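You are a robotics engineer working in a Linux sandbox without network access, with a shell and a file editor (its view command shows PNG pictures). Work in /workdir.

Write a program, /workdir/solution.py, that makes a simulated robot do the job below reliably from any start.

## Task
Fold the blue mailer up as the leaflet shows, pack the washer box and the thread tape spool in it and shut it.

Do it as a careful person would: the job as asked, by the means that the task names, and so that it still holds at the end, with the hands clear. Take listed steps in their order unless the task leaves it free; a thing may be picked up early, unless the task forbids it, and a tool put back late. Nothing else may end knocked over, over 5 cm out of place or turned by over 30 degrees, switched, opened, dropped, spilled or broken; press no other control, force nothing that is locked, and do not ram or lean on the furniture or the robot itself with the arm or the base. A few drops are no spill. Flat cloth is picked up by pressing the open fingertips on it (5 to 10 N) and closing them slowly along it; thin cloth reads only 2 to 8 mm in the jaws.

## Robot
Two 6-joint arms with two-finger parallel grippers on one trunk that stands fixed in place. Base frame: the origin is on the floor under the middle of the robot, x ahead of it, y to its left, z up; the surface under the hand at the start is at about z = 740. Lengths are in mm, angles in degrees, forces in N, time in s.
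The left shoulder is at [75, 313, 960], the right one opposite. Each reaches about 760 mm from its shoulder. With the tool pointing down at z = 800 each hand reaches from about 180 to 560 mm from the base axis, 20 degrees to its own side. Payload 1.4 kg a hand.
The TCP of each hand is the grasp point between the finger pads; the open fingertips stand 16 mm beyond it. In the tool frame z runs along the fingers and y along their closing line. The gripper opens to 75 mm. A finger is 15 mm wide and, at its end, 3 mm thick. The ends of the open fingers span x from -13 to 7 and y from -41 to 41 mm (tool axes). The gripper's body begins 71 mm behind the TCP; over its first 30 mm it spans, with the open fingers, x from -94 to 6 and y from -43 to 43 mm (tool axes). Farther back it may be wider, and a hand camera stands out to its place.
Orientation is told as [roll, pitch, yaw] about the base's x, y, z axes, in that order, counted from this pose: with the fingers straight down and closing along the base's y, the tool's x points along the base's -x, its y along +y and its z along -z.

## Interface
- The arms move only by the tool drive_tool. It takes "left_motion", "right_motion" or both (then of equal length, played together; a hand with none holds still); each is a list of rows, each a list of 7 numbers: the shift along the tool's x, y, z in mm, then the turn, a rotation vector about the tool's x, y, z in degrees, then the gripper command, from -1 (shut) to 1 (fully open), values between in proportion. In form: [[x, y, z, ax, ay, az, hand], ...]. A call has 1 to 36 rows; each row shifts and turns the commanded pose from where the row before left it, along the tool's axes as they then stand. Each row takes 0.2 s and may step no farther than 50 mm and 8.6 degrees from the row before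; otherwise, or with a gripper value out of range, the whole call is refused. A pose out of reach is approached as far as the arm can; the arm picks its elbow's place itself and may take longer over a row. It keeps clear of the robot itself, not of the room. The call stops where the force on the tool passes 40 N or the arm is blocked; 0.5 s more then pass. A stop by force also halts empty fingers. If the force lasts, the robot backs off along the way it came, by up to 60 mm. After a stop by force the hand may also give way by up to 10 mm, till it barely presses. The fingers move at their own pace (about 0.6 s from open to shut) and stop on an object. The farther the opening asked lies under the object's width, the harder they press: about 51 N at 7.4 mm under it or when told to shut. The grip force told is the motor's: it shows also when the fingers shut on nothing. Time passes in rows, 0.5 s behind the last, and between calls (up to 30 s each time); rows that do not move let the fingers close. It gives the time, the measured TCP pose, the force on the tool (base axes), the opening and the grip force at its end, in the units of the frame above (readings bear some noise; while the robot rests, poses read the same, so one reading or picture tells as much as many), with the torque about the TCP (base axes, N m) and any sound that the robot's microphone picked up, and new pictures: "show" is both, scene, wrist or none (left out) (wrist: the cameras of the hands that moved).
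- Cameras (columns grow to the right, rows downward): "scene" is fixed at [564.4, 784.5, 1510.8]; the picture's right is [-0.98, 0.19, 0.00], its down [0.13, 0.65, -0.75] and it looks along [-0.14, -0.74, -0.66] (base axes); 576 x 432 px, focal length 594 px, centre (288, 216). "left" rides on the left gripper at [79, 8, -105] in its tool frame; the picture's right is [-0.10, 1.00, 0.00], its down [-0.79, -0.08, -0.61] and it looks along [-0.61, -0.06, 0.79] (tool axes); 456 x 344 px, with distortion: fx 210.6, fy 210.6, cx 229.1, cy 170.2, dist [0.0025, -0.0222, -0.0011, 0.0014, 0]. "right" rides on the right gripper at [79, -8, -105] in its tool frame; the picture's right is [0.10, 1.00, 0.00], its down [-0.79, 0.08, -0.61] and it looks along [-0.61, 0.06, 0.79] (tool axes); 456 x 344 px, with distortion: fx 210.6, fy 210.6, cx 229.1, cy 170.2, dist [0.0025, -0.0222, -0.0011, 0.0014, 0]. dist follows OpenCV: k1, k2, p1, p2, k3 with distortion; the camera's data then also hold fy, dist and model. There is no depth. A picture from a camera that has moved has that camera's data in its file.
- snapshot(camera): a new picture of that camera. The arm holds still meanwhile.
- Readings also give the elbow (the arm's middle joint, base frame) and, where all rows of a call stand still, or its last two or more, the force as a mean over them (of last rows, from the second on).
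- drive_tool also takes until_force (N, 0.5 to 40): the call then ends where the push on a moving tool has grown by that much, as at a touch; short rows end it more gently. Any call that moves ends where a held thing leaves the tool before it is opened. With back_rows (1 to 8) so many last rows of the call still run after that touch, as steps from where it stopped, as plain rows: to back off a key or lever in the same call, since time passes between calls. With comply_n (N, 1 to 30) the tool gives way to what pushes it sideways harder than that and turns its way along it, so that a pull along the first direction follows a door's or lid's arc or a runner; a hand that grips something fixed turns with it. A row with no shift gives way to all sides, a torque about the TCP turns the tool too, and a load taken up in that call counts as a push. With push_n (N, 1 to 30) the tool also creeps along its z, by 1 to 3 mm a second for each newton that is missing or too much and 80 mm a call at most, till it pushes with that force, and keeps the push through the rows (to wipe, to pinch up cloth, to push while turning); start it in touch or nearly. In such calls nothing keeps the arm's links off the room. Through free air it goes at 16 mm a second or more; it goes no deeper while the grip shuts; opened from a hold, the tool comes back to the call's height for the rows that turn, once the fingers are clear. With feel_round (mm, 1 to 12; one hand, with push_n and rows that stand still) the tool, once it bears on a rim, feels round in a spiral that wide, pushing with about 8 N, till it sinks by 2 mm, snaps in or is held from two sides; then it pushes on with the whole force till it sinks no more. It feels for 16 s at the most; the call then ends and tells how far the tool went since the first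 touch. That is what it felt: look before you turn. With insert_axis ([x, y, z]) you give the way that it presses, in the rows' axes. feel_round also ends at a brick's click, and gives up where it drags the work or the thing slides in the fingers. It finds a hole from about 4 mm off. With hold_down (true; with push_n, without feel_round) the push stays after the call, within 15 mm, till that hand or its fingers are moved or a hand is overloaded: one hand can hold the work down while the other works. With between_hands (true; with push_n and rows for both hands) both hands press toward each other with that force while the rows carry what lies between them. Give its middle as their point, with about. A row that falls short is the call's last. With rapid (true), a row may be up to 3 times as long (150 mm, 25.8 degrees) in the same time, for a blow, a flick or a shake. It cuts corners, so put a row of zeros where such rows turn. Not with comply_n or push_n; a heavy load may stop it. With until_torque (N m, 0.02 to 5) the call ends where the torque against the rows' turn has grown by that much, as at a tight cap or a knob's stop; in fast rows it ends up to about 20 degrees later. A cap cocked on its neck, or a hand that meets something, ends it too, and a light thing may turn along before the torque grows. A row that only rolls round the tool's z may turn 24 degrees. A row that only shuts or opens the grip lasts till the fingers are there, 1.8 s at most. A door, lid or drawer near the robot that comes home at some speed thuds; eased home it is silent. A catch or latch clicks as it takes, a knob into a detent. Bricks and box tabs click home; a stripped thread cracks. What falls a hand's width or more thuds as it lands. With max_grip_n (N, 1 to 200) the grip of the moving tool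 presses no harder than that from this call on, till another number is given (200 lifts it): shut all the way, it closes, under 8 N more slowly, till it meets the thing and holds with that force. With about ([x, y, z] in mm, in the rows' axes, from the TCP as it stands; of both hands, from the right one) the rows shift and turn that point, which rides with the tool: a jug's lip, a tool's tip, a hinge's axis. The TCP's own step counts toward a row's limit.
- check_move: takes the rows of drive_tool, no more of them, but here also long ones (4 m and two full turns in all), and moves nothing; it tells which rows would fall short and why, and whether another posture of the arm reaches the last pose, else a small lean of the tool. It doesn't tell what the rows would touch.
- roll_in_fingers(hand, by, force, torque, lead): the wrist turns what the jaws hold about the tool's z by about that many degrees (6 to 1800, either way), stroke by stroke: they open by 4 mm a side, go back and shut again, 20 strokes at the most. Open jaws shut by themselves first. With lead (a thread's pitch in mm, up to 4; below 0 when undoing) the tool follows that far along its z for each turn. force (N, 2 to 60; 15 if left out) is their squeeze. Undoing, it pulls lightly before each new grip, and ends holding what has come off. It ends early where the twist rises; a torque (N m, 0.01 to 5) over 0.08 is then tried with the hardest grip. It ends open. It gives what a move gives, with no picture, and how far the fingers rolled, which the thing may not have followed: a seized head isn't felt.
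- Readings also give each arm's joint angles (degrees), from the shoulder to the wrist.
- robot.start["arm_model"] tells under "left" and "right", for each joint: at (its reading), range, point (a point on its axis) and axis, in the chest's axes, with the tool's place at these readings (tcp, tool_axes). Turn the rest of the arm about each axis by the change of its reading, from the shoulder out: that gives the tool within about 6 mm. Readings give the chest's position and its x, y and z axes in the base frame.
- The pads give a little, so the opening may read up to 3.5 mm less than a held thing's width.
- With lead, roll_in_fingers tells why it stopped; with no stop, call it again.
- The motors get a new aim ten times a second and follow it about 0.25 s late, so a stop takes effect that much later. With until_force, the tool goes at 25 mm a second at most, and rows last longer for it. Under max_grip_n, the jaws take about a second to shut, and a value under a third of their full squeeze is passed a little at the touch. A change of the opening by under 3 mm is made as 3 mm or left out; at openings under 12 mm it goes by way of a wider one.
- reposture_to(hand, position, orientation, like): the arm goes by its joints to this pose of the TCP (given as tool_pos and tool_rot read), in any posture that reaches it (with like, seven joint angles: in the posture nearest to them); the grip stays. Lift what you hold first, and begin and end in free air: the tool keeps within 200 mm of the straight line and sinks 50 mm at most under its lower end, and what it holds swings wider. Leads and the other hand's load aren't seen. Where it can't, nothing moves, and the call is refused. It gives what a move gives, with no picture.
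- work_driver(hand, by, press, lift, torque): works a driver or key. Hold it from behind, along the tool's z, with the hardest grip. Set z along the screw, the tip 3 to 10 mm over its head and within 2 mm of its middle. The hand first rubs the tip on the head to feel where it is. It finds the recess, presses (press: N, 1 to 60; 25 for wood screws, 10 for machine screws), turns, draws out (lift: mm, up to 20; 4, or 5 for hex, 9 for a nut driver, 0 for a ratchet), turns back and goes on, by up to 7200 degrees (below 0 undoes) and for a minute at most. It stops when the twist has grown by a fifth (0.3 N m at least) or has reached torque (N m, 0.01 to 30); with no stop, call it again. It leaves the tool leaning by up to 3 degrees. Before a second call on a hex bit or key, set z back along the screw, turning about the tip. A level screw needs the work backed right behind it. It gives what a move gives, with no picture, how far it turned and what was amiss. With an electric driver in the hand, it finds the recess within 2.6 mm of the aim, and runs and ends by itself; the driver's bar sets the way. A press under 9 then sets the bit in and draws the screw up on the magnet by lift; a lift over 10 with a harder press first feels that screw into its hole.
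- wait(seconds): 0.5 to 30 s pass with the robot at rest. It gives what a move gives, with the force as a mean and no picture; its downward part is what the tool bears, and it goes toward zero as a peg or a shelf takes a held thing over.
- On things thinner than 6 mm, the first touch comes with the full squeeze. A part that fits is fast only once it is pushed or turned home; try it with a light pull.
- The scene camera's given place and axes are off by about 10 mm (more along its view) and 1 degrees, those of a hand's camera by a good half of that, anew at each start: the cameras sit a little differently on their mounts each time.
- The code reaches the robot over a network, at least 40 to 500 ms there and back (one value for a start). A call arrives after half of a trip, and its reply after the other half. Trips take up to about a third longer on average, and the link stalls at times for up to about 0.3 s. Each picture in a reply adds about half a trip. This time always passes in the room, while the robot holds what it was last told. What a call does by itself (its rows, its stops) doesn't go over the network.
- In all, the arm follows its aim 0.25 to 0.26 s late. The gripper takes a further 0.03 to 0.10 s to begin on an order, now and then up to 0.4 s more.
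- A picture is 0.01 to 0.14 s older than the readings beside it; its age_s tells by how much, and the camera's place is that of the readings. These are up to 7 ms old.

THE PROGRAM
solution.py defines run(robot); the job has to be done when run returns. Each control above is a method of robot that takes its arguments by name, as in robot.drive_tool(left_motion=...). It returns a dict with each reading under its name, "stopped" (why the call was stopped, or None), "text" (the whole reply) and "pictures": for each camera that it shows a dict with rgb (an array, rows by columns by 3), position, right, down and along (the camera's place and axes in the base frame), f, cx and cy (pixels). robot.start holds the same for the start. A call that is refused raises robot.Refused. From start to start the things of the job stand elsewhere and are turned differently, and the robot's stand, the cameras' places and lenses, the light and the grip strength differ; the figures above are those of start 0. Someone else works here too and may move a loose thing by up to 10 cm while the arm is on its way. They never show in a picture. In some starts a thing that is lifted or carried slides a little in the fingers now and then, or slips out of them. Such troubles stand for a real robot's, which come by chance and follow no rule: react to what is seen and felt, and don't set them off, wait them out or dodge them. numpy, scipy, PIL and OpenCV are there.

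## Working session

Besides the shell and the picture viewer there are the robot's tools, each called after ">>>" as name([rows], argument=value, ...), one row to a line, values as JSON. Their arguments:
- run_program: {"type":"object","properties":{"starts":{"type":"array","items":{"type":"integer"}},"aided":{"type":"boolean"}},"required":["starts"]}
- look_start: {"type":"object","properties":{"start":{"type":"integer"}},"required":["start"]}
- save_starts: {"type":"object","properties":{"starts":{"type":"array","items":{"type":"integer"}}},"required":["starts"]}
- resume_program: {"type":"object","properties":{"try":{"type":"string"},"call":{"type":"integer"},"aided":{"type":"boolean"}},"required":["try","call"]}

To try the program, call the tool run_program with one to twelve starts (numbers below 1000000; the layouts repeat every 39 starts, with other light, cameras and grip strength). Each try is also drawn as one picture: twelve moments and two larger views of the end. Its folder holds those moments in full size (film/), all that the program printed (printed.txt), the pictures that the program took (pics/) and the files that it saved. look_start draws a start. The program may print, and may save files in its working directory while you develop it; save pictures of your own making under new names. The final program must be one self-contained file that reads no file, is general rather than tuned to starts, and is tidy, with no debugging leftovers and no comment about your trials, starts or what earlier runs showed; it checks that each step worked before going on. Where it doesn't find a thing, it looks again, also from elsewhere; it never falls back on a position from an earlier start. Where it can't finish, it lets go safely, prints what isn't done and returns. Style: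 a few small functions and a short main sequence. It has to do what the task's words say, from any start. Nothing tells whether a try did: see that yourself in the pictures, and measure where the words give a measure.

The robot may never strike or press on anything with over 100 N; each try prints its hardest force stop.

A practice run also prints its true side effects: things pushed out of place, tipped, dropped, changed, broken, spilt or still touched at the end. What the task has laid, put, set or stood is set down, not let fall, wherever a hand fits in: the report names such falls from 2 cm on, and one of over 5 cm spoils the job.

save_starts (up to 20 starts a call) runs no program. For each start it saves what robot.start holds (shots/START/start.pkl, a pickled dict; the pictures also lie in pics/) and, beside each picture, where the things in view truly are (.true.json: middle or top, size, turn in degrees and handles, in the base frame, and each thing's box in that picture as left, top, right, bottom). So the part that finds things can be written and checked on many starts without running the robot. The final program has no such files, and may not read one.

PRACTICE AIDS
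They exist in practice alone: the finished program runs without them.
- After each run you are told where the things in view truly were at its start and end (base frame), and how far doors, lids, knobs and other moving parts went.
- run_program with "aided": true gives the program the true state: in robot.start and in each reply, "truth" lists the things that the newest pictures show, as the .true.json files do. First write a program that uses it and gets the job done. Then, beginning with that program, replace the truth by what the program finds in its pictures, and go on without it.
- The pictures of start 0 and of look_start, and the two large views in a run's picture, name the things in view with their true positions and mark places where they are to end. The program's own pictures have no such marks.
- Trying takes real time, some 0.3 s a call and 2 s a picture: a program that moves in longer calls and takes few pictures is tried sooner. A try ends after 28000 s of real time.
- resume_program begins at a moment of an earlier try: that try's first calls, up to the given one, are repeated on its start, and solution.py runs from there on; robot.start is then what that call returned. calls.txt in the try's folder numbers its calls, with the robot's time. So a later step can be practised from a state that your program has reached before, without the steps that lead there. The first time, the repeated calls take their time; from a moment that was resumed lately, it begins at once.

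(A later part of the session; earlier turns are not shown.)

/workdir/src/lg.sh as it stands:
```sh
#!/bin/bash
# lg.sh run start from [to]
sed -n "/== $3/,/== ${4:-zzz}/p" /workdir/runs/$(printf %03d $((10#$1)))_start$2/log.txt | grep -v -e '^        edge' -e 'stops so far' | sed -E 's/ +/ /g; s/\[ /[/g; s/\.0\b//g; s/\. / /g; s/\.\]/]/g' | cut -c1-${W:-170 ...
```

>>> run_program(starts=[306,309,315,316,317,318,319,320], aided=true)

```text
start 306: the program ran to its end; ended at 386 s after 112 calls; force stops 0; side effects: none; picture: runs/090_start306/film.png
truly, at the start (base frame, mm): blue mailer middle [437.0, 83.0, 741.0], turned -90.0 degrees; washer box middle [489.0, 586.0, 749.0], turned 142.0 degrees; blue mailer inside top [441.0, 83.0, 743.0], turned -90.0 degrees; thread tape spool middle [429.0, 409.0, 748.0], turned 73.0 degrees; blue mailer right inner wall middle [436.0, -98.0, 741.0], turned to 0.0 degrees (shut 90.0, open 0.0); blue mailer right wall top middle [436.0, -67.0, 741.0], turned to 0.0 degrees (shut 90.0, open 0.0); blue mailer right front ear middle [355.0, -25.0, 741.0], turned to -0.0 degrees (shut 90.0, open 0.0); blue mailer right outer wall middle [436.0, -34.0, 741.0], turned to -0.0 degrees (shut 90.0, open 0.0); blue mailer right back ear middle [518.0, -26.0, 741.0], turned to 0.0 degrees (shut 90.0, open 0.0)
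truly, at the end (base frame, mm): blue mailer middle [406.0, 3.0, 741.0], turned -90.0 degrees; washer box middle [489.0, 586.0, 749.0], turned 142.0 degrees; blue mailer inside top [410.0, 3.0, 743.0], turned -90.0 degrees; thread tape spool middle [429.0, 409.0, 748.0], turned 73.0 degrees; blue mailer right lid wing middle [461.0, -96.0, 853.0], turned to -0.5 degrees (shut 90.0, open 0.0); blue mailer left lid wing middle [461.0, 100.0, 853.0], turned to 0.1 degrees (shut 90.0, open 0.0); blue mailer left wall top middle [406.0, 88.0, 799.0], turned to 92.7 degrees (shut 90.0, open 0.0); blue mailer right wall top middle [405.0, -83.0, 799.0], turned to 93.1 degrees (shut 90.0, open 0.0); blue mailer left outer wall middle [406.0, 91.0, 771.0], turned to 89.5 degrees (shut 90.0, open 0.0); blue mailer right outer wall middle [405.0, -86.0, 771.0], turned to 89.5 degrees (shut 90.0, open 0.0); blue mailer left inner wall middle [406.0, 84.0, 771.0], turned to 86.6 degrees (shut 90.0, open 0.0); blue mailer right inner wall middle [405.0, -79.0, 771.0], turned to 86.2 degrees (shut 90.0, open 0.0); blue mailer tuck flap middle [463.0, 2.0, 930.0], turned to -1.2 degrees (shut 90.0, open 0.0); blue mailer lid middle [461.0, 2.0, 852.0], turned to -1.1 degrees (shut 90.0, open 0.0); blue mailer front wall middle [352.0, 3.0, 770.0], turned to 89.7 degrees (shut 90.0, open 0.0); blue mailer back wall middle [460.0, 2.0, 771.0], turned to 89.9 degrees (shut 90.0, open 0.0)
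truly, parts that move: blue mailer right inner wall turns from 90 (shut) to 0 (open) degrees: 0 at the start, 0 to 111.4 on the way, 86.2 at the end; blue mailer right wall top turns from 90 (shut) to 0 (open) degrees: 0 at the start, -0.2 to 99.3 on the way, 93.1 at the end; blue mailer right front ear turns from 90 (shut) to 0 (open) degrees: -0 at the start, -5.2 to 149.4 on the way, 89.5 at the end; blue mailer right outer wall turns from 90 (shut) to 0 (open) degrees: -0 at the start, -0.3 to 90.4 on the way, 89.5 at the end; blue mailer right back ear turns from 90 (shut) to 0 (open) degrees: 0 at the start, -4.2 to 151.1 on the way, 89.5 at the end; blue mailer left inner wall turns from 90 (shut) to 0 (open) degrees: 0 at the start, 0 to 110.9 on the way, 86.6 at the end; blue mailer left wall top turns from 90 (shut) to 0 (open) degrees: 0 at the start, -0.2 to 94.2 on the way, 92.7 at the end; blue mailer left front ear turns from 90 (shut) to 0 (open) degrees: -0 at the start, -5.2 to 144.9 on the way, 89.5 at the end

start 309: the program ran to its end; ended at 595 s after 193 calls; force stops 0; side effects: none; picture: runs/090_start309/film.png
truly, at the start (base frame, mm): blue mailer middle [421.0, -81.0, 741.0], turned -70.0 degrees; washer box middle [493.0, 200.0, 749.0], turned 89.0 degrees; blue mailer inside top [425.0, -80.0, 743.0], turned -70.0 degrees; thread tape spool middle [637.0, 143.0, 748.0], turned 47.0 degrees; blue mailer right front ear middle [382.0, -211.0, 741.0], turned to -0.0 degrees (shut 90.0, open 0.0); blue mailer front wall middle [344.0, -109.0, 741.0], turned to 0.0 degrees (shut 90.0, open 0.0); blue mailer left inner wall middle [359.0, 90.0, 741.0], turned to 0.0 degrees (shut 90.0, open 0.0); blue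 mailer right outer wall middle [461.0, -191.0, 741.0], turned to -0.0 degrees (shut 90.0, open 0.0); blue mailer left wall top middle [370.0, 60.0, 741.0], turned to 0.0 degrees (shut 90.0, open 0.0); blue mailer right wall top middle [472.0, -222.0, 741.0], turned to 0.0 degrees (shut 90.0, open 0.0); blue mailer left outer wall middle [381.0, 30.0, 741.0], turned to -0.0 degrees (shut 90.0, open 0.0); blue mailer right inner wall middle [483.0, -252.0, 741.0], turned to 0.0 degrees (shut 90.0, open 0.0); blue mailer left back ear middle [461.0, 49.0, 741.0], turned to 0.0 degrees (shut 90.0, open 0.0); blue mailer left front ear middle [308.0, -7.0, 741.0], turned to -0.0 degrees (shut 90.0, open 0.0); blue mailer right back ear middle [535.0, -155.0, 741.0], turned to 0.0 degrees (shut 90.0, open 0.0); blue mailer back wall middle [499.0, -52.0, 741.0], turned to -0.0 degrees (shut 90.0, open 0.0)
truly, at the end (base frame, mm): blue mailer middle [402.0, 2.0, 741.0], turned -90.0 degrees; washer box middle [579.0, 266.0, 749.0], turned 175.0 degrees; blue mailer inside top [406.0, 2.0, 743.0], turned -90.0 degrees; thread tape spool middle [674.0, 173.0, 748.0], turned 92.0 degrees; blue mailer right inner wall middle [403.0, -103.0, 809.0], turned to 68.8 degrees (shut 90.0, open 0.0); blue mailer right wall top middle [403.0, -125.0, 789.0], turned to 25.5 degrees (shut 90.0, open 0.0); blue mailer right lid wing middle [459.0, -95.0, 853.0], turned to -0.4 degrees (shut 90.0, open 0.0); blue mailer left lid wing middle [457.0, 101.0, 853.0], turned to 0.2 degrees (shut 90.0, open 0.0); blue mailer left wall top middle [401.0, 88.0, 799.0], turned to 92.3 degrees (shut 90.0, open 0.0); blue mailer right outer wall middle [403.0, -105.0, 764.0], turned to 49.2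 degrees (shut 90.0, open 0.0); blue mailer right front ear middle [372.0, -84.0, 770.0], turned to 87.1 degrees (shut 90.0, open 0.0); blue mailer left outer wall middle [401.0, 91.0, 771.0], turned to 89.5 degrees (shut 90.0, open 0.0); blue mailer left inner wall middle [401.0, 84.0, 771.0], turned to 87.0 degrees (shut 90.0, open 0.0); blue mailer right back ear middle [433.0, -83.0, 769.0], turned to 88.9 degrees (shut 90.0, open 0.0); blue mailer tuck flap middle [461.0, 3.0, 930.0], turned to -1.1 degrees (shut 90.0, open 0.0); blue mailer lid middle [458.0, 3.0, 852.0], turned to -1.1 degrees (shut 90.0, open 0.0)
truly, parts that move: blue mailer right front ear turns from 90 (shut) to 0 (open) degrees: -0 at the start, -4.5 to 148.3 on the way, 87.1 at the end; blue mailer front wall turns from 90 (shut) to 0 (open) degrees: 0 at the start, 0 to 138 on the way, 88.1 at the end; blue mailer left inner wall turns from 90 (shut) to 0 (open) degrees: 0 at the start, -0.1 to 107.9 on the way, 87 at the end; blue mailer right outer wall turns from 90 (shut) to 0 (open) degrees: -0 at the start, -0 to 90.5 on the way, 49.2 at the end; blue mailer left wall top turns from 90 (shut) to 0 (open) degrees: 0 at the start, -0.3 to 94.2 on the way, 92.3 at the end; blue mailer right wall top turns from 90 (shut) to 0 (open) degrees: 0 at the start, -0.1 to 99.4 on the way, 25.5 at the end; blue mailer left outer wall turns from 90 (shut) to 0 (open) degrees: -0 at the start, -1.7 to 90.4 on the way, 89.5 at the end; blue mailer right inner wall turns from 90 (shut) to 0 (open) degrees: 0 at the start, 0 to 121.4 on the way, 68.8 at the end
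TROUBLE fold_side the tabs haven't clicked home
TROUBLE fold_side the side has sprung open
TROUBLE fold_side the side has sprung open
TROUBLE fold_side the side has sprung open
FAILED sideR the side has sprung open

start 315: the program ran to its end; ended at 441 s after 135 calls; force stops 0; side effects: none; picture: runs/090_start315/film.png
truly, at the start (base frame, mm): blue mailer middle [441.0, -101.0, 741.0], turned -108.0 degrees; washer box middle [575.0, 253.0, 749.0], turned -99.0 degrees; blue mailer inside top [445.0, -103.0, 743.0], turned -108.0 degrees; thread tape spool middle [660.0, 172.0, 748.0], turned 64.0 degrees; blue mailer front wall middle [362.0, -75.0, 741.0], turned to 0.0 degrees (shut 90.0, open 0.0); blue mailer right front ear middle [329.0, -178.0, 741.0], turned to -0.0 degrees (shut 90.0, open 0.0); blue mailer left front ear middle [398.0, 28.0, 741.0], turned to -0.0 degrees (shut 90.0, open 0.0); blue mailer right outer wall middle [404.0, -213.0, 741.0], turned to -0.0 degrees (shut 90.0, open 0.0); blue mailer right wall top middle [393.0, -243.0, 741.0], turned to 0.0 degrees (shut 90.0, open 0.0); blue mailer right inner wall middle [383.0, -274.0, 741.0], turned to 0.0 degrees (shut 90.0, open 0.0); blue mailer left outer wall middle [478.0, 10.0, 741.0], turned to -0.0 degrees (shut 90.0, open 0.0); blue mailer right back ear middle [484.0, -230.0, 741.0], turned to 0.0 degrees (shut 90.0, open 0.0); blue mailer back wall middle [520.0, -128.0, 741.0], turned to -0.0 degrees (shut 90.0, open 0.0); blue mailer left wall top middle [488.0, 41.0, 741.0], turned to 0.0 degrees (shut 90.0, open 0.0); blue mailer left inner wall middle [498.0, 71.0, 741.0], turned to 0.0 degrees (shut 90.0, open 0.0); blue mailer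 left back ear middle [553.0, -24.0, 741.0], turned to 0.0 degrees (shut 90.0, open 0.0)
truly, at the end (base frame, mm): blue mailer middle [382.0, 0.0, 741.0], turned -91.0 degrees; washer box middle [586.0, 280.0, 749.0], turned -179.0 degrees; blue mailer inside top [386.0, 0.0, 743.0], turned -91.0 degrees; thread tape spool middle [653.0, 200.0, 748.0], turned 55.0 degrees; blue mailer left lid wing middle [438.0, 98.0, 853.0], turned to 0.2 degrees (shut 90.0, open 0.0); blue mailer right lid wing middle [436.0, -99.0, 853.0], turned to -0.6 degrees (shut 90.0, open 0.0); blue mailer left wall top middle [383.0, 85.0, 799.0], turned to 92.7 degrees (shut 90.0, open 0.0); blue mailer right wall top middle [381.0, -85.0, 799.0], turned to 93.4 degrees (shut 90.0, open 0.0); blue mailer left outer wall middle [383.0, 89.0, 771.0], turned to 89.5 degrees (shut 90.0, open 0.0); blue mailer right outer wall middle [381.0, -88.0, 771.0], turned to 89.5 degrees (shut 90.0, open 0.0); blue mailer left inner wall middle [383.0, 82.0, 771.0], turned to 86.6 degrees (shut 90.0, open 0.0); blue mailer right inner wall middle [381.0, -81.0, 771.0], turned to 85.9 degrees (shut 90.0, open 0.0); blue mailer tuck flap middle [438.0, -1.0, 930.0], turned to -1.2 degrees (shut 90.0, open 0.0); blue mailer lid middle [437.0, -1.0, 852.0], turned to 0.1 degrees (shut 90.0, open 0.0); blue mailer front wall middle [328.0, 1.0, 770.0], turned to 90.4 degrees (shut 90.0, open 0.0); blue mailer back wall middle [436.0, -1.0, 771.0], turned to 89.6 degrees (shut 90.0, open 0.0)
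truly, parts that move: blue mailer front wall turns from 90 (shut) to 0 (open) degrees: 0 at the start, 0 to 138.2 on the way, 90.4 at the end; blue mailer right front ear turns from 90 (shut) to 0 (open) degrees: -0 at the start, -4.8 to 157.3 on the way, 89.5 at the end; blue mailer left front ear turns from 90 (shut) to 0 (open) degrees: -0 at the start, -4.8 to 147.1 on the way, 89.5 at the end; blue mailer right outer wall turns from 90 (shut) to 0 (open) degrees: -0 at the start, -0 to 90.5 on the way, 89.5 at the end; blue mailer right wall top turns from 90 (shut) to 0 (open) degrees: 0 at the start, -0.3 to 99.2 on the way, 93.4 at the end; blue mailer right inner wall turns from 90 (shut) to 0 (open) degrees: 0 at the start, 0 to 99 on the way, 85.9 at the end; blue mailer left outer wall turns from 90 (shut) to 0 (open) degrees: -0 at the start, -0 to 90.4 on the way, 89.5 at the end; blue mailer right back ear turns from 90 (shut) to 0 (open) degrees: 0 at the start, -3.5 to 148.9 on the way, 89.5 at the end

start 316: the program ran to its end; ended at 501 s after 149 calls; force stops 0; side effects: none; picture: runs/090_start316/film.png
truly, at the start (base frame, mm): blue mailer middle [519.0, -269.0, 741.0], turned 121.0 degrees; washer box middle [595.0, 117.0, 749.0], turned 22.0 degrees; blue mailer inside top [515.0, -271.0, 743.0], turned 121.0 degrees; thread tape spool middle [679.0, -20.0, 748.0], turned 55.0 degrees; blue mailer tuck flap middle [312.0, -395.0, 741.0], turned to -0.0 degrees (shut 90.0, open 0.0); blue mailer left lid wing middle [429.0, -439.0, 741.0], turned to 0.0 degrees (shut 90.0, open 0.0); blue mailer lid middle [378.0, -354.0, 741.0], turned to -0.0 degrees (shut 90.0, open 0.0); blue mailer left back ear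 middle [505.0, -404.0, 741.0], turned to 0.0 degrees (shut 90.0, open 0.0); blue mailer right lid wing middle [327.0, -271.0, 741.0], turned to 0.0 degrees (shut 90.0, open 0.0); blue mailer back wall middle [448.0, -312.0, 741.0], turned to -0.0 degrees (shut 90.0, open 0.0); blue mailer left wall top middle [597.0, -397.0, 741.0], turned to 0.0 degrees (shut 90.0, open 0.0); blue mailer left outer wall middle [580.0, -369.0, 741.0], turned to -0.0 degrees (shut 90.0, open 0.0); blue mailer left inner wall middle [613.0, -424.0, 741.0], turned to 0.0 degrees (shut 90.0, open 0.0); blue mailer right back ear middle [393.0, -218.0, 741.0], turned to 0.0 degrees (shut 90.0, open 0.0)
truly, at the end (base frame, mm): blue mailer middle [407.0, -80.0, 741.0], turned -98.0 degrees; washer box middle [620.0, 101.0, 749.0], turned -19.0 degrees; blue mailer inside top [411.0, -81.0, 743.0], turned -98.0 degrees; thread tape spool middle [705.0, 160.0, 748.0], turned 62.0 degrees; blue mailer left lid wing middle [476.0, 9.0, 853.0], turned to 0.4 degrees (shut 90.0, open 0.0); blue mailer left wall top middle [419.0, 4.0, 799.0], turned to 92.7 degrees (shut 90.0, open 0.0); blue mailer right lid wing middle [449.0, -185.0, 853.0], turned to -1.4 degrees (shut 90.0, open 0.0); blue mailer right wall top middle [395.0, -165.0, 799.0], turned to 93.0 degrees (shut 90.0, open 0.0); blue mailer left outer wall middle [419.0, 7.0, 771.0], turned to 89.5 degrees (shut 90.0, open 0.0); blue mailer left inner wall middle [418.0, 0.0, 771.0], turned to 86.6 degrees (shut 90.0, open 0.0); blue mailer right outer wall middle [395.0, -168.0, 771.0], turned to 89.5 degrees (shut 90.0, open 0.0); blue mailer right inner wall middle [396.0, -161.0, 771.0], turned to 86.3 degrees (shut 90.0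, open 0.0); blue mailer tuck flap middle [464.0, -88.0, 930.0], turned to -1.1 degrees (shut 90.0, open 0.0); blue mailer lid middle [462.0, -88.0, 852.0], turned to -0.8 degrees (shut 90.0, open 0.0); blue mailer front wall middle [353.0, -73.0, 770.0], turned to 89.0 degrees (shut 90.0, open 0.0); blue mailer back wall middle [461.0, -88.0, 771.0], turned to 89.6 degrees (shut 90.0, open 0.0)
truly, parts that move: blue mailer tuck flap turns from 90 (shut) to 0 (open) degrees: -0 at the start, -1.2 to 0.4 on the way, -1.1 at the end; blue mailer left lid wing turns from 90 (shut) to 0 (open) degrees: 0 at the start, 0 to 0.5 on the way, 0.4 at the end; blue mailer lid turns from 90 (shut) to 0 (open) degrees: -0 at the start, -1 to 3 on the way, -0.8 at the end; blue mailer left back ear turns from 90 (shut) to 0 (open) degrees: 0 at the start, -1.2 to 155.2 on the way, 89.5 at the end; blue mailer right lid wing turns from 90 (shut) to 0 (open) degrees: 0 at the start, -1.6 to 0.8 on the way, -1.4 at the end; blue mailer back wall turns from 90 (shut) to 0 (open) degrees: -0 at the start, -0 to 137.9 on the way, 89.6 at the end; blue mailer left wall top turns from 90 (shut) to 0 (open) degrees: 0 at the start, -0.1 to 95.2 on the way, 92.7 at the end; blue mailer left outer wall turns from 90 (shut) to 0 (open) degrees: -0 at the start, -0.1 to 90.4 on the way, 89.5 at the end

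start 317: the program ran to its end; ended at 426 s after 137 calls; force stops 0; side effects: none; picture: runs/090_start317/film.png
truly, at the start (base frame, mm): blue mailer middle [301.0, -83.0, 741.0], turned -118.0 degrees; washer box middle [473.0, 161.0, 749.0], turned -131.0 degrees; blue mailer inside top [305.0, -85.0, 743.0], turned -118.0 degrees; thread tape spool middle [521.0, 74.0, 748.0], turned 30.0 degrees; blue mailer right back ear middle [324.0, -217.0, 741.0], turned to 0.0 degrees (shut 90.0, open 0.0); blue mailer back wall middle [375.0, -121.0, 741.0], turned to -0.0 degrees (shut 90.0, open 0.0); blue mailer right lid wing middle [403.0, -246.0, 741.0], turned to 0.0 degrees (shut 90.0, open 0.0); blue mailer left inner wall middle [385.0, 78.0, 741.0], turned to 0.0 degrees (shut 90.0, open 0.0); blue mailer lid middle [447.0, -159.0, 741.0], turned to -0.0 degrees (shut 90.0, open 0.0); blue mailer right outer wall middle [247.0, -187.0, 741.0], turned to -0.0 degrees (shut 90.0, open 0.0); blue mailer left wall top middle [371.0, 50.0, 741.0], turned to 0.0 degrees (shut 90.0, open 0.0); blue mailer right wall top middle [232.0, -216.0, 741.0], turned to 0.0 degrees (shut 90.0, open 0.0); blue mailer left front ear middle [279.0, 51.0, 741.0], turned to -0.0 degrees (shut 90.0, open 0.0); blue mailer left outer wall middle [356.0, 22.0, 741.0], turned to -0.0 degrees (shut 90.0, open 0.0); blue mailer right inner wall middle [218.0, -244.0, 741.0], turned to 0.0 degrees (shut 90.0, open 0.0); blue mailer tuck flap middle [516.0, -195.0, 741.0], turned to -0.0 degrees (shut 90.0, open 0.0)
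truly, at the end (base frame, mm): blue mailer middle [394.0, 54.0, 741.0], turned -85.0 degrees; washer box middle [587.0, 338.0, 749.0], turned -175.0 degrees; blue mailer inside top [398.0, 54.0, 743.0], turned -85.0 degrees; thread tape spool middle [625.0, 237.0, 748.0], turned 102.0 degrees; blue mailer left lid wing middle [440.0, 156.0, 853.0], turned to -0.5 degrees (shut 90.0, open 0.0); blue mailer right lid wing middle [457.0, -39.0, 853.0], turned to -1.1 degrees (shut 90.0, open 0.0); blue mailer right wall top middle [401.0, -31.0, 799.0], turned to 93.0 degrees (shut 90.0, open 0.0); blue mailer left wall top middle [386.0, 138.0, 799.0], turned to 93.0 degrees (shut 90.0, open 0.0); blue mailer right outer wall middle [401.0, -35.0, 771.0], turned to 89.5 degrees (shut 90.0, open 0.0); blue mailer left outer wall middle [386.0, 142.0, 771.0], turned to 89.5 degrees (shut 90.0, open 0.0); blue mailer right inner wall middle [401.0, -28.0, 771.0], turned to 86.3 degrees (shut 90.0, open 0.0); blue mailer left inner wall middle [387.0, 135.0, 771.0], turned to 86.3 degrees (shut 90.0, open 0.0); blue mailer tuck flap middle [450.0, 58.0, 930.0], turned to -1.2 degrees (shut 90.0, open 0.0); blue mailer lid middle [448.0, 58.0, 852.0], turned to -1.2 degrees (shut 90.0, open 0.0); blue mailer front wall middle [340.0, 49.0, 770.0], turned to 90.7 degrees (shut 90.0, open 0.0); blue mailer back wall middle [447.0, 58.0, 771.0], turned to 90.3 degrees (shut 90.0, open 0.0)
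truly, parts that move: blue mailer right back ear turns from 90 (shut) to 0 (open) degrees: 0 at the start, -3.7 to 153.3 on the way, 89.5 at the end; blue mailer back wall turns from 90 (shut) to 0 (open) degrees: -0 at the start, -0 to 137.5 on the way, 90.3 at the end; blue mailer right lid wing turns from 90 (shut) to 0 (open) degrees: 0 at the start, -2.5 to 0.3 on the way, -1.1 at the end; blue mailer left inner wall turns from 90 (shut) to 0 (open) degrees: 0 at the start, 0 to 109.2 on the way, 86.3 at the end; blue mailer lid turns from 90 (shut) to 0 (open) degrees: -0 at the start, -1.4 to 2.4 on the way, -1.2 at the end; blue mailer right outer wall turns from 90 (shut) to 0 (open) degrees: -0 at the start, -0 to 90.4 on the way, 89.5 at the end; blue mailer left wall top turns from 90 (shut) to 0 (open) degrees: 0 at the start, -0.1 to 94.6 on the way, 93 at the end; blue mailer right wall top turns from 90 (shut) to 0 (open) degrees: 0 at the start, -0.2 to 98.2 on the way, 93 at the end

start 318: the program ran to its end; ended at 471 s after 155 calls; force stops 0; side effects: none; picture: runs/090_start318/film.png
truly, at the start (base frame, mm): blue mailer middle [299.0, -219.0, 741.0], turned -46.0 degrees; washer box middle [492.0, 168.0, 749.0], turned 30.0 degrees; blue mailer inside top [302.0, -216.0, 743.0], turned -46.0 degrees; thread tape spool middle [506.0, 47.0, 748.0], turned 63.0 degrees; blue mailer right outer wall middle [380.0, -304.0, 741.0], turned to -0.0 degrees (shut 90.0, open 0.0); blue mailer right wall top middle [403.0, -327.0, 741.0], turned to 0.0 degrees (shut 90.0, open 0.0); blue mailer right front ear middle [315.0, -354.0, 741.0], turned to -0.0 degrees (shut 90.0, open 0.0); blue mailer right inner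 wall middle [425.0, -350.0, 741.0], turned to 0.0 degrees (shut 90.0, open 0.0); blue mailer right back ear middle [433.0, -241.0, 741.0], turned to 0.0 degrees (shut 90.0, open 0.0); blue mailer front wall middle [239.0, -277.0, 741.0], turned to 0.0 degrees (shut 90.0, open 0.0); blue mailer back wall middle [359.0, -162.0, 741.0], turned to -0.0 degrees (shut 90.0, open 0.0); blue mailer right lid wing middle [486.0, -176.0, 741.0], turned to 0.0 degrees (shut 90.0, open 0.0); blue mailer lid middle [417.0, -105.0, 741.0], turned to -0.0 degrees (shut 90.0, open 0.0); leaflet middle [621.0, -348.0, 873.0], turned -120.0 degrees; blue mailer left outer wall middle [217.0, -135.0, 741.0], turned to -0.0 degrees (shut 90.0, open 0.0); blue mailer left front ear middle [165.0, -198.0, 741.0], turned to -0.0 degrees (shut 90.0, open 0.0)
truly, at the end (base frame, mm): blue mailer middle [390.0, 14.0, 741.0], turned -89.0 degrees; washer box middle [575.0, 317.0, 749.0], turned 2.0 degrees; blue mailer inside top [394.0, 14.0, 743.0], turned -89.0 degrees; thread tape spool middle [613.0, 217.0, 748.0], turned 54.0 degrees; blue mailer right lid wing middle [448.0, -84.0, 853.0], turned to -0.7 degrees (shut 90.0, open 0.0); blue mailer left lid wing middle [444.0, 113.0, 853.0], turned to -0.2 degrees (shut 90.0, open 0.0); blue mailer right wall top middle [392.0, -72.0, 799.0], turned to 93.1 degrees (shut 90.0, open 0.0); blue mailer left wall top middle [389.0, 99.0, 799.0], turned to 92.6 degrees (shut 90.0, open 0.0); blue mailer right outer wall middle [392.0, -75.0, 771.0], turned to 89.5 degrees (shut 90.0, open 0.0); blue mailer left outer wall middle [389.0, 102.0, 771.0], turned to 89.5 degrees (shut 90.0, open 0.0); blue mailer right inner wall middle [392.0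, -68.0, 771.0], turned to 86.2 degrees (shut 90.0, open 0.0); blue mailer left inner wall middle [389.0, 95.0, 771.0], turned to 86.7 degrees (shut 90.0, open 0.0); blue mailer tuck flap middle [447.0, 15.0, 930.0], turned to -1.1 degrees (shut 90.0, open 0.0); blue mailer lid middle [445.0, 15.0, 852.0], turned to -1.2 degrees (shut 90.0, open 0.0); blue mailer front wall middle [336.0, 13.0, 770.0], turned to 89.7 degrees (shut 90.0, open 0.0); blue mailer back wall middle [444.0, 15.0, 771.0], turned to 90.0 degrees (shut 90.0, open 0.0)
truly, parts that move: blue mailer right outer wall turns from 90 (shut) to 0 (open) degrees: -0 at the start, -0.2 to 90.4 on the way, 89.5 at the end; blue mailer right wall top turns from 90 (shut) to 0 (open) degrees: 0 at the start, -0.1 to 99.2 on the way, 93.1 at the end; blue mailer right front ear turns from 90 (shut) to 0 (open) degrees: -0 at the start, -3.9 to 153.9 on the way, 89.5 at the end; blue mailer right inner wall turns from 90 (shut) to 0 (open) degrees: 0 at the start, 0 to 109.1 on the way, 86.2 at the end; blue mailer right back ear turns from 90 (shut) to 0 (open) degrees: 0 at the start, -4.5 to 152.9 on the way, 89.5 at the end; blue mailer front wall turns from 90 (shut) to 0 (open) degrees: 0 at the start, 0 to 137.6 on the way, 89.7 at the end; blue mailer back wall turns from 90 (shut) to 0 (open) degrees: -0 at the start, -0 to 137.5 on the way, 90 at the end; blue mailer right lid wing turns from 90 (shut) to 0 (open) degrees: 0 at the start, -1.8 to 0.2 on the way, -0.7 at the end
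TROUBLE clear_way the thread tape spool has moved

start 319: the program ran to its end; ended at 405 s after 135 calls; force stops 0; side effects: none; picture: runs/090_start319/film.png
truly, at the start (base frame, mm): blue mailer middle [354.0, -116.0, 741.0], turned -115.0 degrees; washer box middle [561.0, 156.0, 749.0], turned 29.0 degrees; blue mailer inside top [357.0, -118.0, 743.0], turned -115.0 degrees; thread tape spool middle [671.0, 116.0, 748.0], turned 45.0 degrees; blue mailer left inner wall middle [431.0, 48.0, 741.0], turned to 0.0 degrees (shut 90.0, open 0.0); blue mailer left front ear middle [326.0, 17.0, 741.0], turned to -0.0 degrees (shut 90.0, open 0.0); blue mailer left wall top middle [417.0, 20.0, 741.0], turned to 0.0 degrees (shut 90.0, open 0.0); blue mailer right front ear middle [234.0, -180.0, 741.0], turned to -0.0 degrees (shut 90.0, open 0.0); blue mailer right outer wall middle [304.0, -223.0, 741.0], turned to -0.0 degrees (shut 90.0, open 0.0); blue mailer front wall middle [279.0, -81.0, 741.0], turned to 0.0 degrees (shut 90.0, open 0.0); blue mailer left outer wall middle [404.0, -10.0, 741.0], turned to -0.0 degrees (shut 90.0, open 0.0); blue mailer right wall top middle [290.0, -252.0, 741.0], turned to 0.0 degrees (shut 90.0, open 0.0); blue mailer right inner wall middle [277.0, -281.0, 741.0], turned to 0.0 degrees (shut 90.0, open 0.0); blue mailer right back ear middle [382.0, -249.0, 741.0], turned to 0.0 degrees (shut 90.0, open 0.0); blue mailer back wall middle [429.0, -151.0, 741.0], turned to -0.0 degrees (shut 90.0, open 0.0); blue mailer left back ear middle [474.0, -52.0, 741.0], turned to 0.0 degrees (shut 90.0, open 0.0)
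truly, at the end (base frame, mm): blue mailer middle [400.0, -6.0, 741.0], turned -91.0 degrees; washer box middle [603.0, 233.0, 749.0], turned -6.0 degrees; blue mailer inside top [404.0, -6.0, 743.0], turned -91.0 degrees; thread tape spool middle [666.0, 153.0, 748.0], turned 12.0 degrees; blue mailer right lid wing middle [454.0, -106.0, 853.0], turned to -0.7 degrees (shut 90.0, open 0.0); blue mailer left lid wing middle [458.0, 90.0, 853.0], turned to -0.6 degrees (shut 90.0, open 0.0); blue mailer right wall top middle [398.0, -92.0, 799.0], turned to 93.0 degrees (shut 90.0, open 0.0); blue mailer left wall top middle [402.0, 79.0, 799.0], turned to 92.9 degrees (shut 90.0, open 0.0); blue mailer left outer wall middle [402.0, 82.0, 771.0], turned to 89.5 degrees (shut 90.0, open 0.0); blue mailer right outer wall middle [398.0, -95.0, 771.0], turned to 89.5 degrees (shut 90.0, open 0.0); blue mailer left inner wall middle [402.0, 75.0, 771.0], turned to 86.4 degrees (shut 90.0, open 0.0); blue mailer right inner wall middle [398.0, -88.0, 771.0], turned to 86.3 degrees (shut 90.0, open 0.0); blue mailer tuck flap middle [458.0, -8.0, 930.0], turned to -1.3 degrees (shut 90.0, open 0.0); blue mailer lid middle [456.0, -8.0, 852.0], turned to -0.9 degrees (shut 90.0, open 0.0); blue mailer front wall middle [346.0, -5.0, 770.0], turned to 90.4 degrees (shut 90.0, open 0.0); blue mailer back wall middle [454.0, -8.0, 771.0], turned to 89.7 degrees (shut 90.0, open 0.0)
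truly, parts that move: blue mailer left inner wall turns from 90 (shut) to 0 (open) degrees: 0 at the start, 0 to 109.1 on the way, 86.4 at the end; blue mailer left front ear turns from 90 (shut) to 0 (open) degrees: -0 at the start, -3.5 to 147.6 on the way, 89.5 at the end; blue mailer left wall top turns from 90 (shut) to 0 (open) degrees: 0 at the start, -0.2 to 94.8 on the way, 92.9 at the end; blue mailer right front ear turns from 90 (shut) to 0 (open) degrees: -0 at the start, -3.5 to 154.9 on the way, 89.5 at the end; blue mailer right outer wall turns from 90 (shut) to 0 (open) degrees: -0 at the start, -0.1 to 90.4 on the way, 89.5 at the end; blue mailer front wall turns from 90 (shut) to 0 (open) degrees: 0 at the start, 0 to 137.3 on the way, 90.4 at the end; blue mailer left outer wall turns from 90 (shut) to 0 (open) degrees: -0 at the start, -0 to 90.4 on the way, 89.5 at the end; blue mailer right wall top turns from 90 (shut) to 0 (open) degrees: 0 at the start, -0.2 to 99.2 on the way, 93 at the end

start 320: the program ran to its end; ended at 444 s after 144 calls; force stops 0; side effects: none; picture: runs/090_start320/film.png
truly, at the start (base frame, mm): blue mailer middle [454.0, -163.0, 741.0], turned 119.0 degrees; washer box middle [559.0, 99.0, 749.0], turned -47.0 degrees; blue mailer inside top [451.0, -165.0, 743.0], turned 119.0 degrees; thread tape spool middle [618.0, -4.0, 748.0], turned 59.0 degrees; blue mailer left lid wing middle [359.0, -329.0, 741.0], turned to 0.0 degrees (shut 90.0, open 0.0); blue mailer tuck flap middle [244.0, -282.0, 741.0], turned to -0.0 degrees (shut 90.0, open 0.0); blue mailer lid middle [311.0, -243.0, 741.0], turned to -0.0 degrees (shut 90.0, open 0.0); blue mailer left back ear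 middle [437.0, -297.0, 741.0], turned to 0.0 degrees (shut 90.0, open 0.0); blue mailer back wall middle [382.0, -203.0, 741.0], turned to -0.0 degrees (shut 90.0, open 0.0); blue mailer right lid wing middle [262.0, -158.0, 741.0], turned to 0.0 degrees (shut 90.0, open 0.0); blue mailer left inner wall middle [544.0, -321.0, 741.0], turned to 0.0 degrees (shut 90.0, open 0.0); blue mailer left wall top middle [528.0, -293.0, 741.0], turned to 0.0 degrees (shut 90.0, open 0.0); blue mailer left outer wall middle [512.0, -265.0, 741.0], turned to -0.0 degrees (shut 90.0, open 0.0)
truly, at the end (base frame, mm): blue mailer middle [406.0, -12.0, 741.0], turned -92.0 degrees; washer box middle [601.0, 212.0, 749.0], turned -9.0 degrees; blue mailer inside top [410.0, -12.0, 743.0], turned -92.0 degrees; thread tape spool middle [667.0, 131.0, 748.0], turned 64.0 degrees; blue mailer left lid wing middle [464.0, 85.0, 853.0], turned to 0.2 degrees (shut 90.0, open 0.0); blue mailer right lid wing middle [459.0, -112.0, 853.0], turned to -0.6 degrees (shut 90.0, open 0.0); blue mailer left wall top middle [408.0, 73.0, 799.0], turned to 93.6 degrees (shut 90.0, open 0.0); blue mailer right wall top middle [403.0, -97.0, 799.0], turned to 93.0 degrees (shut 90.0, open 0.0); blue mailer left outer wall middle [408.0, 77.0, 771.0], turned to 89.5 degrees (shut 90.0, open 0.0); blue mailer left inner wall middle [408.0, 69.0, 771.0], turned to 85.7 degrees (shut 90.0, open 0.0); blue mailer right outer wall middle [403.0, -100.0, 771.0], turned to 89.5 degrees (shut 90.0, open 0.0); blue mailer right inner wall middle [404.0, -93.0, 771.0], turned to 86.3 degrees (shut 90.0, open 0.0); blue mailer tuck flap middle [463.0, -13.0, 930.0], turned to -1.2 degrees (shut 90.0, open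 0.0); blue mailer lid middle [461.0, -13.0, 852.0], turned to -0.9 degrees (shut 90.0, open 0.0); blue mailer front wall middle [351.0, -10.0, 770.0], turned to 89.0 degrees (shut 90.0, open 0.0); blue mailer back wall middle [460.0, -13.0, 771.0], turned to 89.6 degrees (shut 90.0, open 0.0)
truly, parts that move: blue mailer left lid wing turns from 90 (shut) to 0 (open) degrees: 0 at the start, 0 to 0.3 on the way, 0.2 at the end; blue mailer tuck flap turns from 90 (shut) to 0 (open) degrees: -0 at the start, -1.3 to 0.3 on the way, -1.2 at the end; blue mailer lid turns from 90 (shut) to 0 (open) degrees: -0 at the start, -1.2 to 2.4 on the way, -0.9 at the end; blue mailer left back ear turns from 90 (shut) to 0 (open) degrees: 0 at the start, -1.2 to 151.5 on the way, 89.5 at the end; blue mailer back wall turns from 90 (shut) to 0 (open) degrees: -0 at the start, -0 to 137.3 on the way, 89.6 at the end; blue mailer right lid wing turns from 90 (shut) to 0 (open) degrees: 0 at the start, -1.7 to 0.6 on the way, -0.6 at the end; blue mailer left inner wall turns from 90 (shut) to 0 (open) degrees: 0 at the start, 0 to 111.3 on the way, 85.7 at the end; blue mailer left wall top turns from 90 (shut) to 0 (open) degrees: 0 at the start, -0.3 to 95 on the way, 93.6 at the end
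```

```bash
cd /workdir/src; grep -H ROLL ../runs/090_*/log.txt | sed -E 's/.*090_start//; s/log.txt//; s/ +/ /g' | cut -c1-175; W=190 ./lg.sh 90 309 sideL | head -120
```

```text
306/: ROLL 74 [1318. 1164. 976. 777. 607.] 1.0 inner z 816.0 true [415.0, 0.0, 770.0] -90.0 t14 front=88 back=74 Ro=4 Rfe=88 Rbe=89 Lfe=85 Lbe=88?
306/: ROLL 96 [1307. 1114. 889. 630. 607.] 1.0 inner z 809.0 true [403.0, 12.0, 765.0] -89.0 t14 front=88 back=90 Rfe=87 Rbe=89? Lo=90 Lt=93 Li=86 Lfe=90 Lbe=90
309/: ROLL 98 [1011. 885. 724. 555. 490.] 1.0 inner z 816.0 true [403.0, 0.0, 769.0] -90.0 t15 front=88 back=75 Ro=10 Rfe=87 Rbe=89 Lfe=86 Lbe=90?
309/: ROLL 121 [1937. 1634. 1421. 1150. 1376.] 0.75 inner z 811.0 true [392.0, 4.0, 765.0] -90.0 t14 front=88 back=89 Rfe=87? Rbe=88? Lo=90 Lt=93 Li=86 Lfe=90 Lbe=90
315/: ROLL 96 [1002. 793. 591. 406. 364.] 1.0 inner z 812.0 true [389.0, -7.0, 768.0] -90.0 t14 front=88 back=73 Ro=9 Rfe=93 Rbe=87 Lfe=87 Lbe=90?
315/: ROLL 118 [1069. 970. 658. 388. 360.] 1.0 inner z 811.0 true [378.0, 7.0, 766.0] -89.0 t14 front=90 back=90 Rfe=92 Rbe=87? Lo=90 Lt=93 Li=86 Lfe=90 Lbe=90
316/: ROLL 111 [920. 764. 559. 397. 260.] 1.0 inner z 816.0 true [411.0, -88.0, 770.0] -99.0 t15 front=87 back=74 Ro=8 Rt=3 Rfe=91 Rbe=90 Lfe=87 Lbe=91?
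316/: ROLL 133 [962. 771. 586. 401. 535.] 0.75 inner z 808.0 true [412.0, -75.0, 763.0] -97.0 t14 front=88 back=90 Rfe=91 Rbe=90? Lo=90 Lt=93 Li=86 Lfe=90 Lbe=90
317/: ROLL 95 [1206. 1053. 921. 627. 673.] 0.75 inner z 813.0 true [406.0, 54.0, 768.0] -85.0 t14 front=88 back=75 Ro=10 Rfe=92 Rbe=89 Lfe=84 Lbe=89?
317/: ROLL 120 [1607. 1415. 1220. 940. 781.] 1.0 inner z 817.0 true [392.0, 58.0, 770.0] -83.0 t14 front=89 back=90 Rfe=91 Rbe=89? Lo=90 Lt=93 Li=86 Lfe=89? Lbe=90
318/: ROLL 115 [1042. 867. 698. 503. 459.] 1.0 inner z 814.0 true [400.0, 11.0, 769.0] -88.0 t14 front=88 back=74 Ro=9 Rfe=90 Rbe=89 Lfe=84 Lbe=89?
318/: ROLL 138 [1788. 1628. 1435. 1090. 1108.] 0.75 inner z 812.0 true [388.0, 21.0, 767.0] -88.0 t14 front=88 back=90 Rfe=90 Rbe=89? Lo=90 Lt=93 Li=86 Lfe=90 Lbe=90
319/: ROLL 95 [975. 829. 649. 474. 451.] 1.0 inner z 814.0 true [405.0, -8.0, 768.0] -91.0 t14 front=88 back=74 Ro=9 Rfe=91 Rbe=86 Lfe=87 Lbe=88?
319/: ROLL 118 [1174. 933. 715. 416. 601.] 0.75 inner z 809.0 true [391.0, 6.0, 764.0] -90.0 t14 front=88 back=90 Rfe=91 Rbe=86? Lo=90 Lt=93 Li=86 Lfe=90 Lbe=90
320/: ROLL 105 [1034. 886. 735. 581. 541.] 1.0 inner z 814.0 true [409.0, -19.0, 769.0] -92.0 t14 front=87 back=73 Ro=9 Rfe=90 Rbe=91 Lfe=84 Lbe=89?
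320/: ROLL 128 [1609. 1457. 1233. 959. 1001.] 0.75 inner z 811.0 true [406.0, -7.0, 766.0] -91.0 t14 front=88 back=90 Rfe=90 Rbe=91? Lo=90 Lt=95 Li=85 Lfe=90 Lbe=90
== sideL (call 95)
 #97 roll_box:1208 t308 r p[52 -58 51] e[1.5 -0.7 -2.3] o2.6
 ROLL 98 [1011 885 724 555 490] 1 inner z 816 true [403, 0, 769] -90 t15 front=88 back=75 Ro=10 Rfe=87 Rbe=89 Lfe=86 Lbe=90?
 #99 raise_side:1222 t312 l p[-189 -4 46] e[-1.3 -2.6 0.6] o0
 #100 raise_side:1224 t314 r p[44 -58 36] e[2 -1.5 0.3] o2.6
 #101 raise_side:1225 t316 l p[-103 -3 85] e[0 -2.2 -0.3] o53.8
 #102 begin_roll:1285 t319 l p[-67 -0 54] e[0.7 -0 2 ] o47.9
 #103 let_go:1107 t324 r p[188 -54 149] e[-0.2 -1.4 -1.3] o74.6
 #104 hold_upright:1243 t330 r p[62 51 112] e[0.3 1.1 -1.2] o2.3
 #105 fold_side:1300 t332 l p[-76 1 35] e[3.2 0.6 4.1] o21.4
 #107 seat_tabs:1254 t338 l p[-67 2 7] e[0.6 1.9 3.5] o36.3
 TEXT 108 stopped in row 7 (left hand): the held thing left the tool; the commanded pose is now the measured one
 #109 seat_tabs:1256 t341 l p[-82 1 17] e[0 -1.8 -0.4] o9.2
 TEXT 110 heard: click, click
 #110 work:796 t344 l p[-90 5 6] e[-6.6 -10.7 -11.3] o15.5 | r p[61 55 110] e[-4.2 -8 -3.2] o2.3
 #111 work:796 t347 l p[-84 2 91] e[0.2 -1.5 -1 ] o59.7 | r p[61 51 113] e[-1.5 -1.1 -0.5] o2
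 #112 press_side:1267 t353 l p[-70 -17 53] e[-5.7 -10.2 -7.5] o0
 #114 press_side:1269 t361 l p[-194 -52 150] e[-0.8 1.8 0.3] o74.9
 #115 let_go:1107 t367 r p[186 -55 150] e[-0.2 -0.8 -0.2] o74.9
 LOOK 117 fold_side:1307 cpu 1.7 est [402.5 -7.6 -90.8] front=88 back=90 Rt=4 Rfe=90 Rbe=90 Lo=90 Lt=90 Li=90 Lfe=88 Lbe=88
 true [404, -4, 741] -90 t0 front=88? back=89? Rfe=87 Rbe=88 Lo=90 Lt=93 Li=86 Lfe=90 Lbe=90
== sideR (call 115)
 #118 take_front_wall:1137 t375 l p[-48 -57 36] e[2.9 1.2 0.5] o2.6
 LOOK 119 take_front_wall:1142 cpu 0.8 est [398 -3.6 -90.5] front=87 back=90 Rt=3 Rfe=90 Rbe=91 Lo=93 Lt=90 Li=90 Lfe=88 Lbe=88
 true [402, -2, 742] -90 t1 front=88 back=89 Rfe=87 Rbe=88? Lo=90 Lt=93 Li=86 Lfe=89 Lbe=90
 #120 roll_box:1208 t378 l p[-52 -51 48] e[-2.1 -5.7 -5.8] o2.6
 ROLL 121 [1937 1634 1421 1150 1376] 0.75 inner z 811 true [392, 4, 765] -90 t14 front=88 back=89 Rfe=87? Rbe=88? Lo=90 Lt=93 Li=86 Lfe=90 Lbe=90
 #122 raise_side:1222 t382 r p[188 8 47] e[-0.2 -1.5 0.7] o0
 #123 raise_side:1224 t383 l p[-44 -51 35] e[-1.2 -3.1 -0.2] o2.6
 #124 raise_side:1225 t386 r p[101 8 84] e[-0.6 1 -1 ] o53.8
 #125 begin_roll:1285 t389 r p[68 5 53] e[0.6 5.3 1.3] o47.9
 #126 fold_side:1300 t391 r p[78 6 36] e[-1.3 5.8 5 ] o21.8
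 #128 seat_tabs:1254 t397 r p[71 3 8] e[3.1 3.1 3.5] o38.9
 TEXT 129 stopped in row 7 (right hand): the held thing left the tool; the commanded pose is now the measured one
 #130 seat_tabs:1256 t401 r p[85 1 15] e[3.3 0.8 -2.5] o9.2
 #131 work:796 t404 r p[94 -2 6] e[7.7 -9.2 -12 ] o15.8 | l p[-44 -51 34] e[0.2 -8.3 -1.4] o2.6
 #132 work:796 t406 r p[84 4 94] e[-0.6 2.1 1.6] o60.4 | l p[-44 -52 35] e[2.2 -4.8 -0.1] o2.6
 #133 press_side:1267 t413 r p[69 -19 53] e[6.1 -14.1 -7.6] o0
 #135 press_side:1269 t421 r p[188 -37 149] e[0 2.2 -0.9] o74.9
 #136 let_go:1107 t426 l p[-190 -46 147] e[2.3 -1.3 -2.8] o74.9
 LOOK 138 fold_side:1307 cpu 2.4 est [395.6 -6.7 -90.9] front=88 back=88 Ro=81 Rt=76 Ri=89 Rfe=87 Rbe=89 Lo=90 Lt=90 Li=90 Lfe=89 Lbe=90
 true [395, -2, 741] -91 t0 front=89? back=89? Ro=52 Rt=54 Ri=63 Rfe=87 Rbe=88 Lo=90 Lt=93 Li=86 Lfe=90 Lbe=90
TROUBLE fold_side the tabs haven't clicked home
 LOOK 140 attempt:1708 cpu 1.6 est [395.9 -7 -90.8] front=88 back=88 Ro=81 Rt=76 Ri=89 Rfe=87 Rbe=88 Rw=4 Lo=90 Lt=90 Li=90 Lfe=89 Lbe=90
 true [395, -2, 741] -91 t0 front=89? back=89? Ro=52 Rt=54 Ri=63 Rfe=87 Rbe=88 Lo=90 Lt=93 Li=86 Lfe=90 Lbe=90
 #141 take_front_wall:1137 t438 l p[-49 -54 38] e[1.1 -2.4 2.4] o2.6
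 LOOK 142 take_front_wall:1142 cpu 0.7 est [396.2 -4.7 -90.4] front=88 back=88 Ro=81 Rt=75 Ri=89 Rfe=87 Rbe=88 Rw=3 Lo=93 Lt=90 Li=90 Lfe=89 Lbe=90
 true [397, -2, 742] -91 t1 front=89 back=89 Ro=52? Rt=54 Ri=63? Rfe=87 Rbe=88? Lo=90 Lt=93 Li=86 Lfe=90 Lbe=90
 #143 begin_roll:1288 t444 r p[73 -7 49] e[4.4 -7.1 -3.3] o48.2
 #144 fold_side:1300 t446 r p[79 -9 28] e[-2.4 -6.2 -3.1] o21.4
 #146 seat_tabs:1254 t452 r p[71 -5 7] e[2.8 -5.1 3.1] o38.6
 #147 seat_tabs:1256 t454 r p[83 -3 13] e[1.7 -5.9 -3.7] o9.6
 #148 work:796 t457 r p[92 -6 5] e[6.1 -15.4 -12.2] o15.8 | l p[-47 -53 36] e[-3.3 -7.2 0.6] o2.6
 #149 work:796 t460 r p[80 0 92] e[-3.8 -1.4 0 ] o60.1 | l p[-47 -54 38] e[-1.4 -1.2 2.2] o2.6
 #150 press_side:1267 t466 r p[67 -16 53] e[4.1 -11.5 -7.6] o0
 #152 press_side:1269 t474 r p[190 -45 152] e[0.9 0.5 2.3] o74.9
 #153 let_go:1107 t479 l p[-193 -48 148] e[-1.3 -0.3 -2.2] o73.6
 LOOK 155 fold_side:1307 cpu 2.6 est [399.3 -2.5 -90.6] front=88 back=89 Ro=48 Rt=33 Ri=74 Rfe=87 Rbe=88 Lo=90 Lt=90 Li=90 Lfe=89 Lbe=90
 true [398, 2, 741] -90 t0 front=88? back=90? Ro=46 Rt=25 Ri=68 Rfe=87 Rbe=89 Lo=90 Lt=93 Li=87 Lfe=90 Lbe=90
TROUBLE fold_side the side has sprung open
 LOOK 157 attempt:1708 cpu 1.5 est [399.1 -2.2 -90.7] front=88 back=88 Ro=47 Rt=26 Ri=68 Rfe=86 Rbe=87 Lo=91 Lt=90 Li=89 Lfe=90 Lbe=91
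 true [398, 2, 741] -90 t0 front=88? back=90? Ro=46 Rt=25 Ri=68 Rfe=87 Rbe=89 Lo=90 Lt=93 Li=87 Lfe=90 Lbe=90
 #158 take_front_wall:1137 t491 l p[-44 -51 41] e[1 3.3 5.3] o2.6
 LOOK 159 take_front_wall:1142 cpu 0.8 est [403.7 0.4 -90.5] front=87 back=89 Ro=47 Rt=27 Ri=68 Rfe=86 Rbe=87 Lo=94 Lt=90 Li=89 Lfe=90 Lbe=91
 true [404, 2, 742] -90 t1 front=88 back=90 Ro=46? Rt=25 Ri=68 Rfe=87 Rbe=89? Lo=90 Lt=93 Li=87 Lfe=90 Lbe=90
 #160 begin_roll:1288 t498 r p[73 -7 44] e[5 -7.4 -8.2] o47.2
 #161 fold_side:1300 t499 r p[80 -10 24] e[0.1 -9.6 -6.9] o21.4
 #163 seat_tabs:1254 t506 r p[73 -7 7] e[4.6 -7.1 2.6] o38.3
 TEXT 164 stopped in row 7 (right hand): the held thing left the tool; the commanded pose is now the measured one
 #165 seat_tabs:1256 t509 r p[84 -3 12] e[4.5 -4.9 -4.3] o9.2
 #166 work:796 t512 r p[92 -4 5] e[7.3 -10.3 -12 ] o15.8 | l p[-42 -56 39] e[0.8 -1 3.5] o2.6
 #167 work:796 t515 r p[77 2 92] e[-1.4 0.6 0.9] o59.7 | l p[-42 -56 40] e[5.5 3.3 4.8] o2.6
 #168 press_side:1267 t521 r p[67 -14 54] e[3.6 -8.8 -6.6] o0
 #170 press_side:1269 t530 r p[187 -50 150] e[0.5 0.1 -0.1] o74.9
 #171 let_go:1107 t535 l p[-192 -58 149] e[0.8 -0.1 -1 ] o73.3
 LOOK 173 fold_side:1307 cpu 2.5 est [405.8 -3.1 -91.2] front=87 back=88 Ro=51 Rt=37 Ri=57 Rfe=86 Rbe=87 Lo=92 Lt=90 Li=89 Lfe=93 Lbe=92
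 true [405, 0, 741] -91 t0 front=88? back=90? Ro=52 Rt=25 Ri=69 Rfe=87 Rbe=89 Lo=90 Lt=92 Li=87 Lfe=89 Lbe=90
TROUBLE fold_side the side has sprung open
 LOOK 175 attempt:1708 cpu 1.5 est [406.1 -3.1 -91.1] front=87 back=88 Ro=52 Rt=37 Ri=57 Rfe=85 Rbe=87 Lo=92 Lt=90 Li=88 Lfe=93 Lbe=92
 true [405, 0, 741] -91 t0 front=88? back=90? Ro=52 Rt=25 Ri=69 Rfe=87 Rbe=89 Lo=90 Lt=92 Li=87 Lfe=89 Lbe=90
 #176 take_front_wall:1137 t546 l p[-47 -60 36] e[-1.2 2.6 1 ] o2.6
 LOOK 177 take_front_wall:1142 cpu 0.8 est [404.5 2.7 -90.6] front=87 back=88 Ro=52 Rt=38 Ri=57 Rfe=85 Rbe=87 Lo=93 Lt=90 Li=88 Lfe=93 Lbe=92
 true [405, 4, 742] -90 t0 front=88 back=90 Ro=52? Rt=25 Ri=68 Rfe=87 Rbe=89? Lo=90 Lt=92 Li=87 Lfe=89 Lbe=90
 #178 begin_roll:1288 t553 r p[72 -4 47] e[4.9 -4.4 -5.5] o49.2
 #179 fold_side:1300 t555 r p[80 -7 24] e[1.2 -7.1 -6.5] o21.4
 #181 seat_tabs:1254 t561 r p[73 -2 7] e[4.9 -2 3 ] o38.6
 #182 seat_tabs:1256 t563 r p[86 -1 12] e[4.1 -4 -4.6] o9.2
 TEXT 183 stopped in row 1 (right hand): the held thing left the tool; the commanded pose is now the measured one
 #184 work:796 t567 r p[95 -4 5] e[8.8 -11.7 -12.1] o15.5 | l p[-41 -56 35] e[-1.8 -5.3 -0.7] o2.6
 #185 work:796 t570 r p[82 0 92] e[-1.7 0.5 0.4] o60.1 | l p[-42 -57 37] e[0.2 1.2 1 ] o2.6
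 #186 press_side:1267 t576 r p[67 -13 53] e[4.4 -9 -8 ] o0
 #188 press_side:1269 t585 r p[193 -50 150] e[0.5 2.8 0.5] o74.9
 #189 let_go:1107 t590 l p[-187 -53 149] e[0.5 -0.9 -0.8] o73.6
 LOOK 191 fold_side:1307 cpu 2.7 est [402.8 -1.4 -89.9] front=87 back=88 Ro=50 Rt=39 Ri=80 Rfe=85 Rbe=87 Lo=92 Lt=88 Li=87 Lfe=93 Lbe=93
 true [402, 2, 741] -90 t0 front=88? back=90? Ro=49 Rt=26 Ri=69 Rfe=87 Rbe=89 Lo=90 Lt=92 Li=87 Lfe=90 Lbe=90
TROUBLE fold_side the side has sprung open
FAILED sideR the side has sprung open
 true [402, 2, 741] -90 t0 front=88? back=90? Ro=49 Rt=26 Ri=69 Rfe=87 Rbe=89 Lo=90 Lt=92 Li=87 Lfe=90 Lbe=90
end 589.9 cpu 45
```

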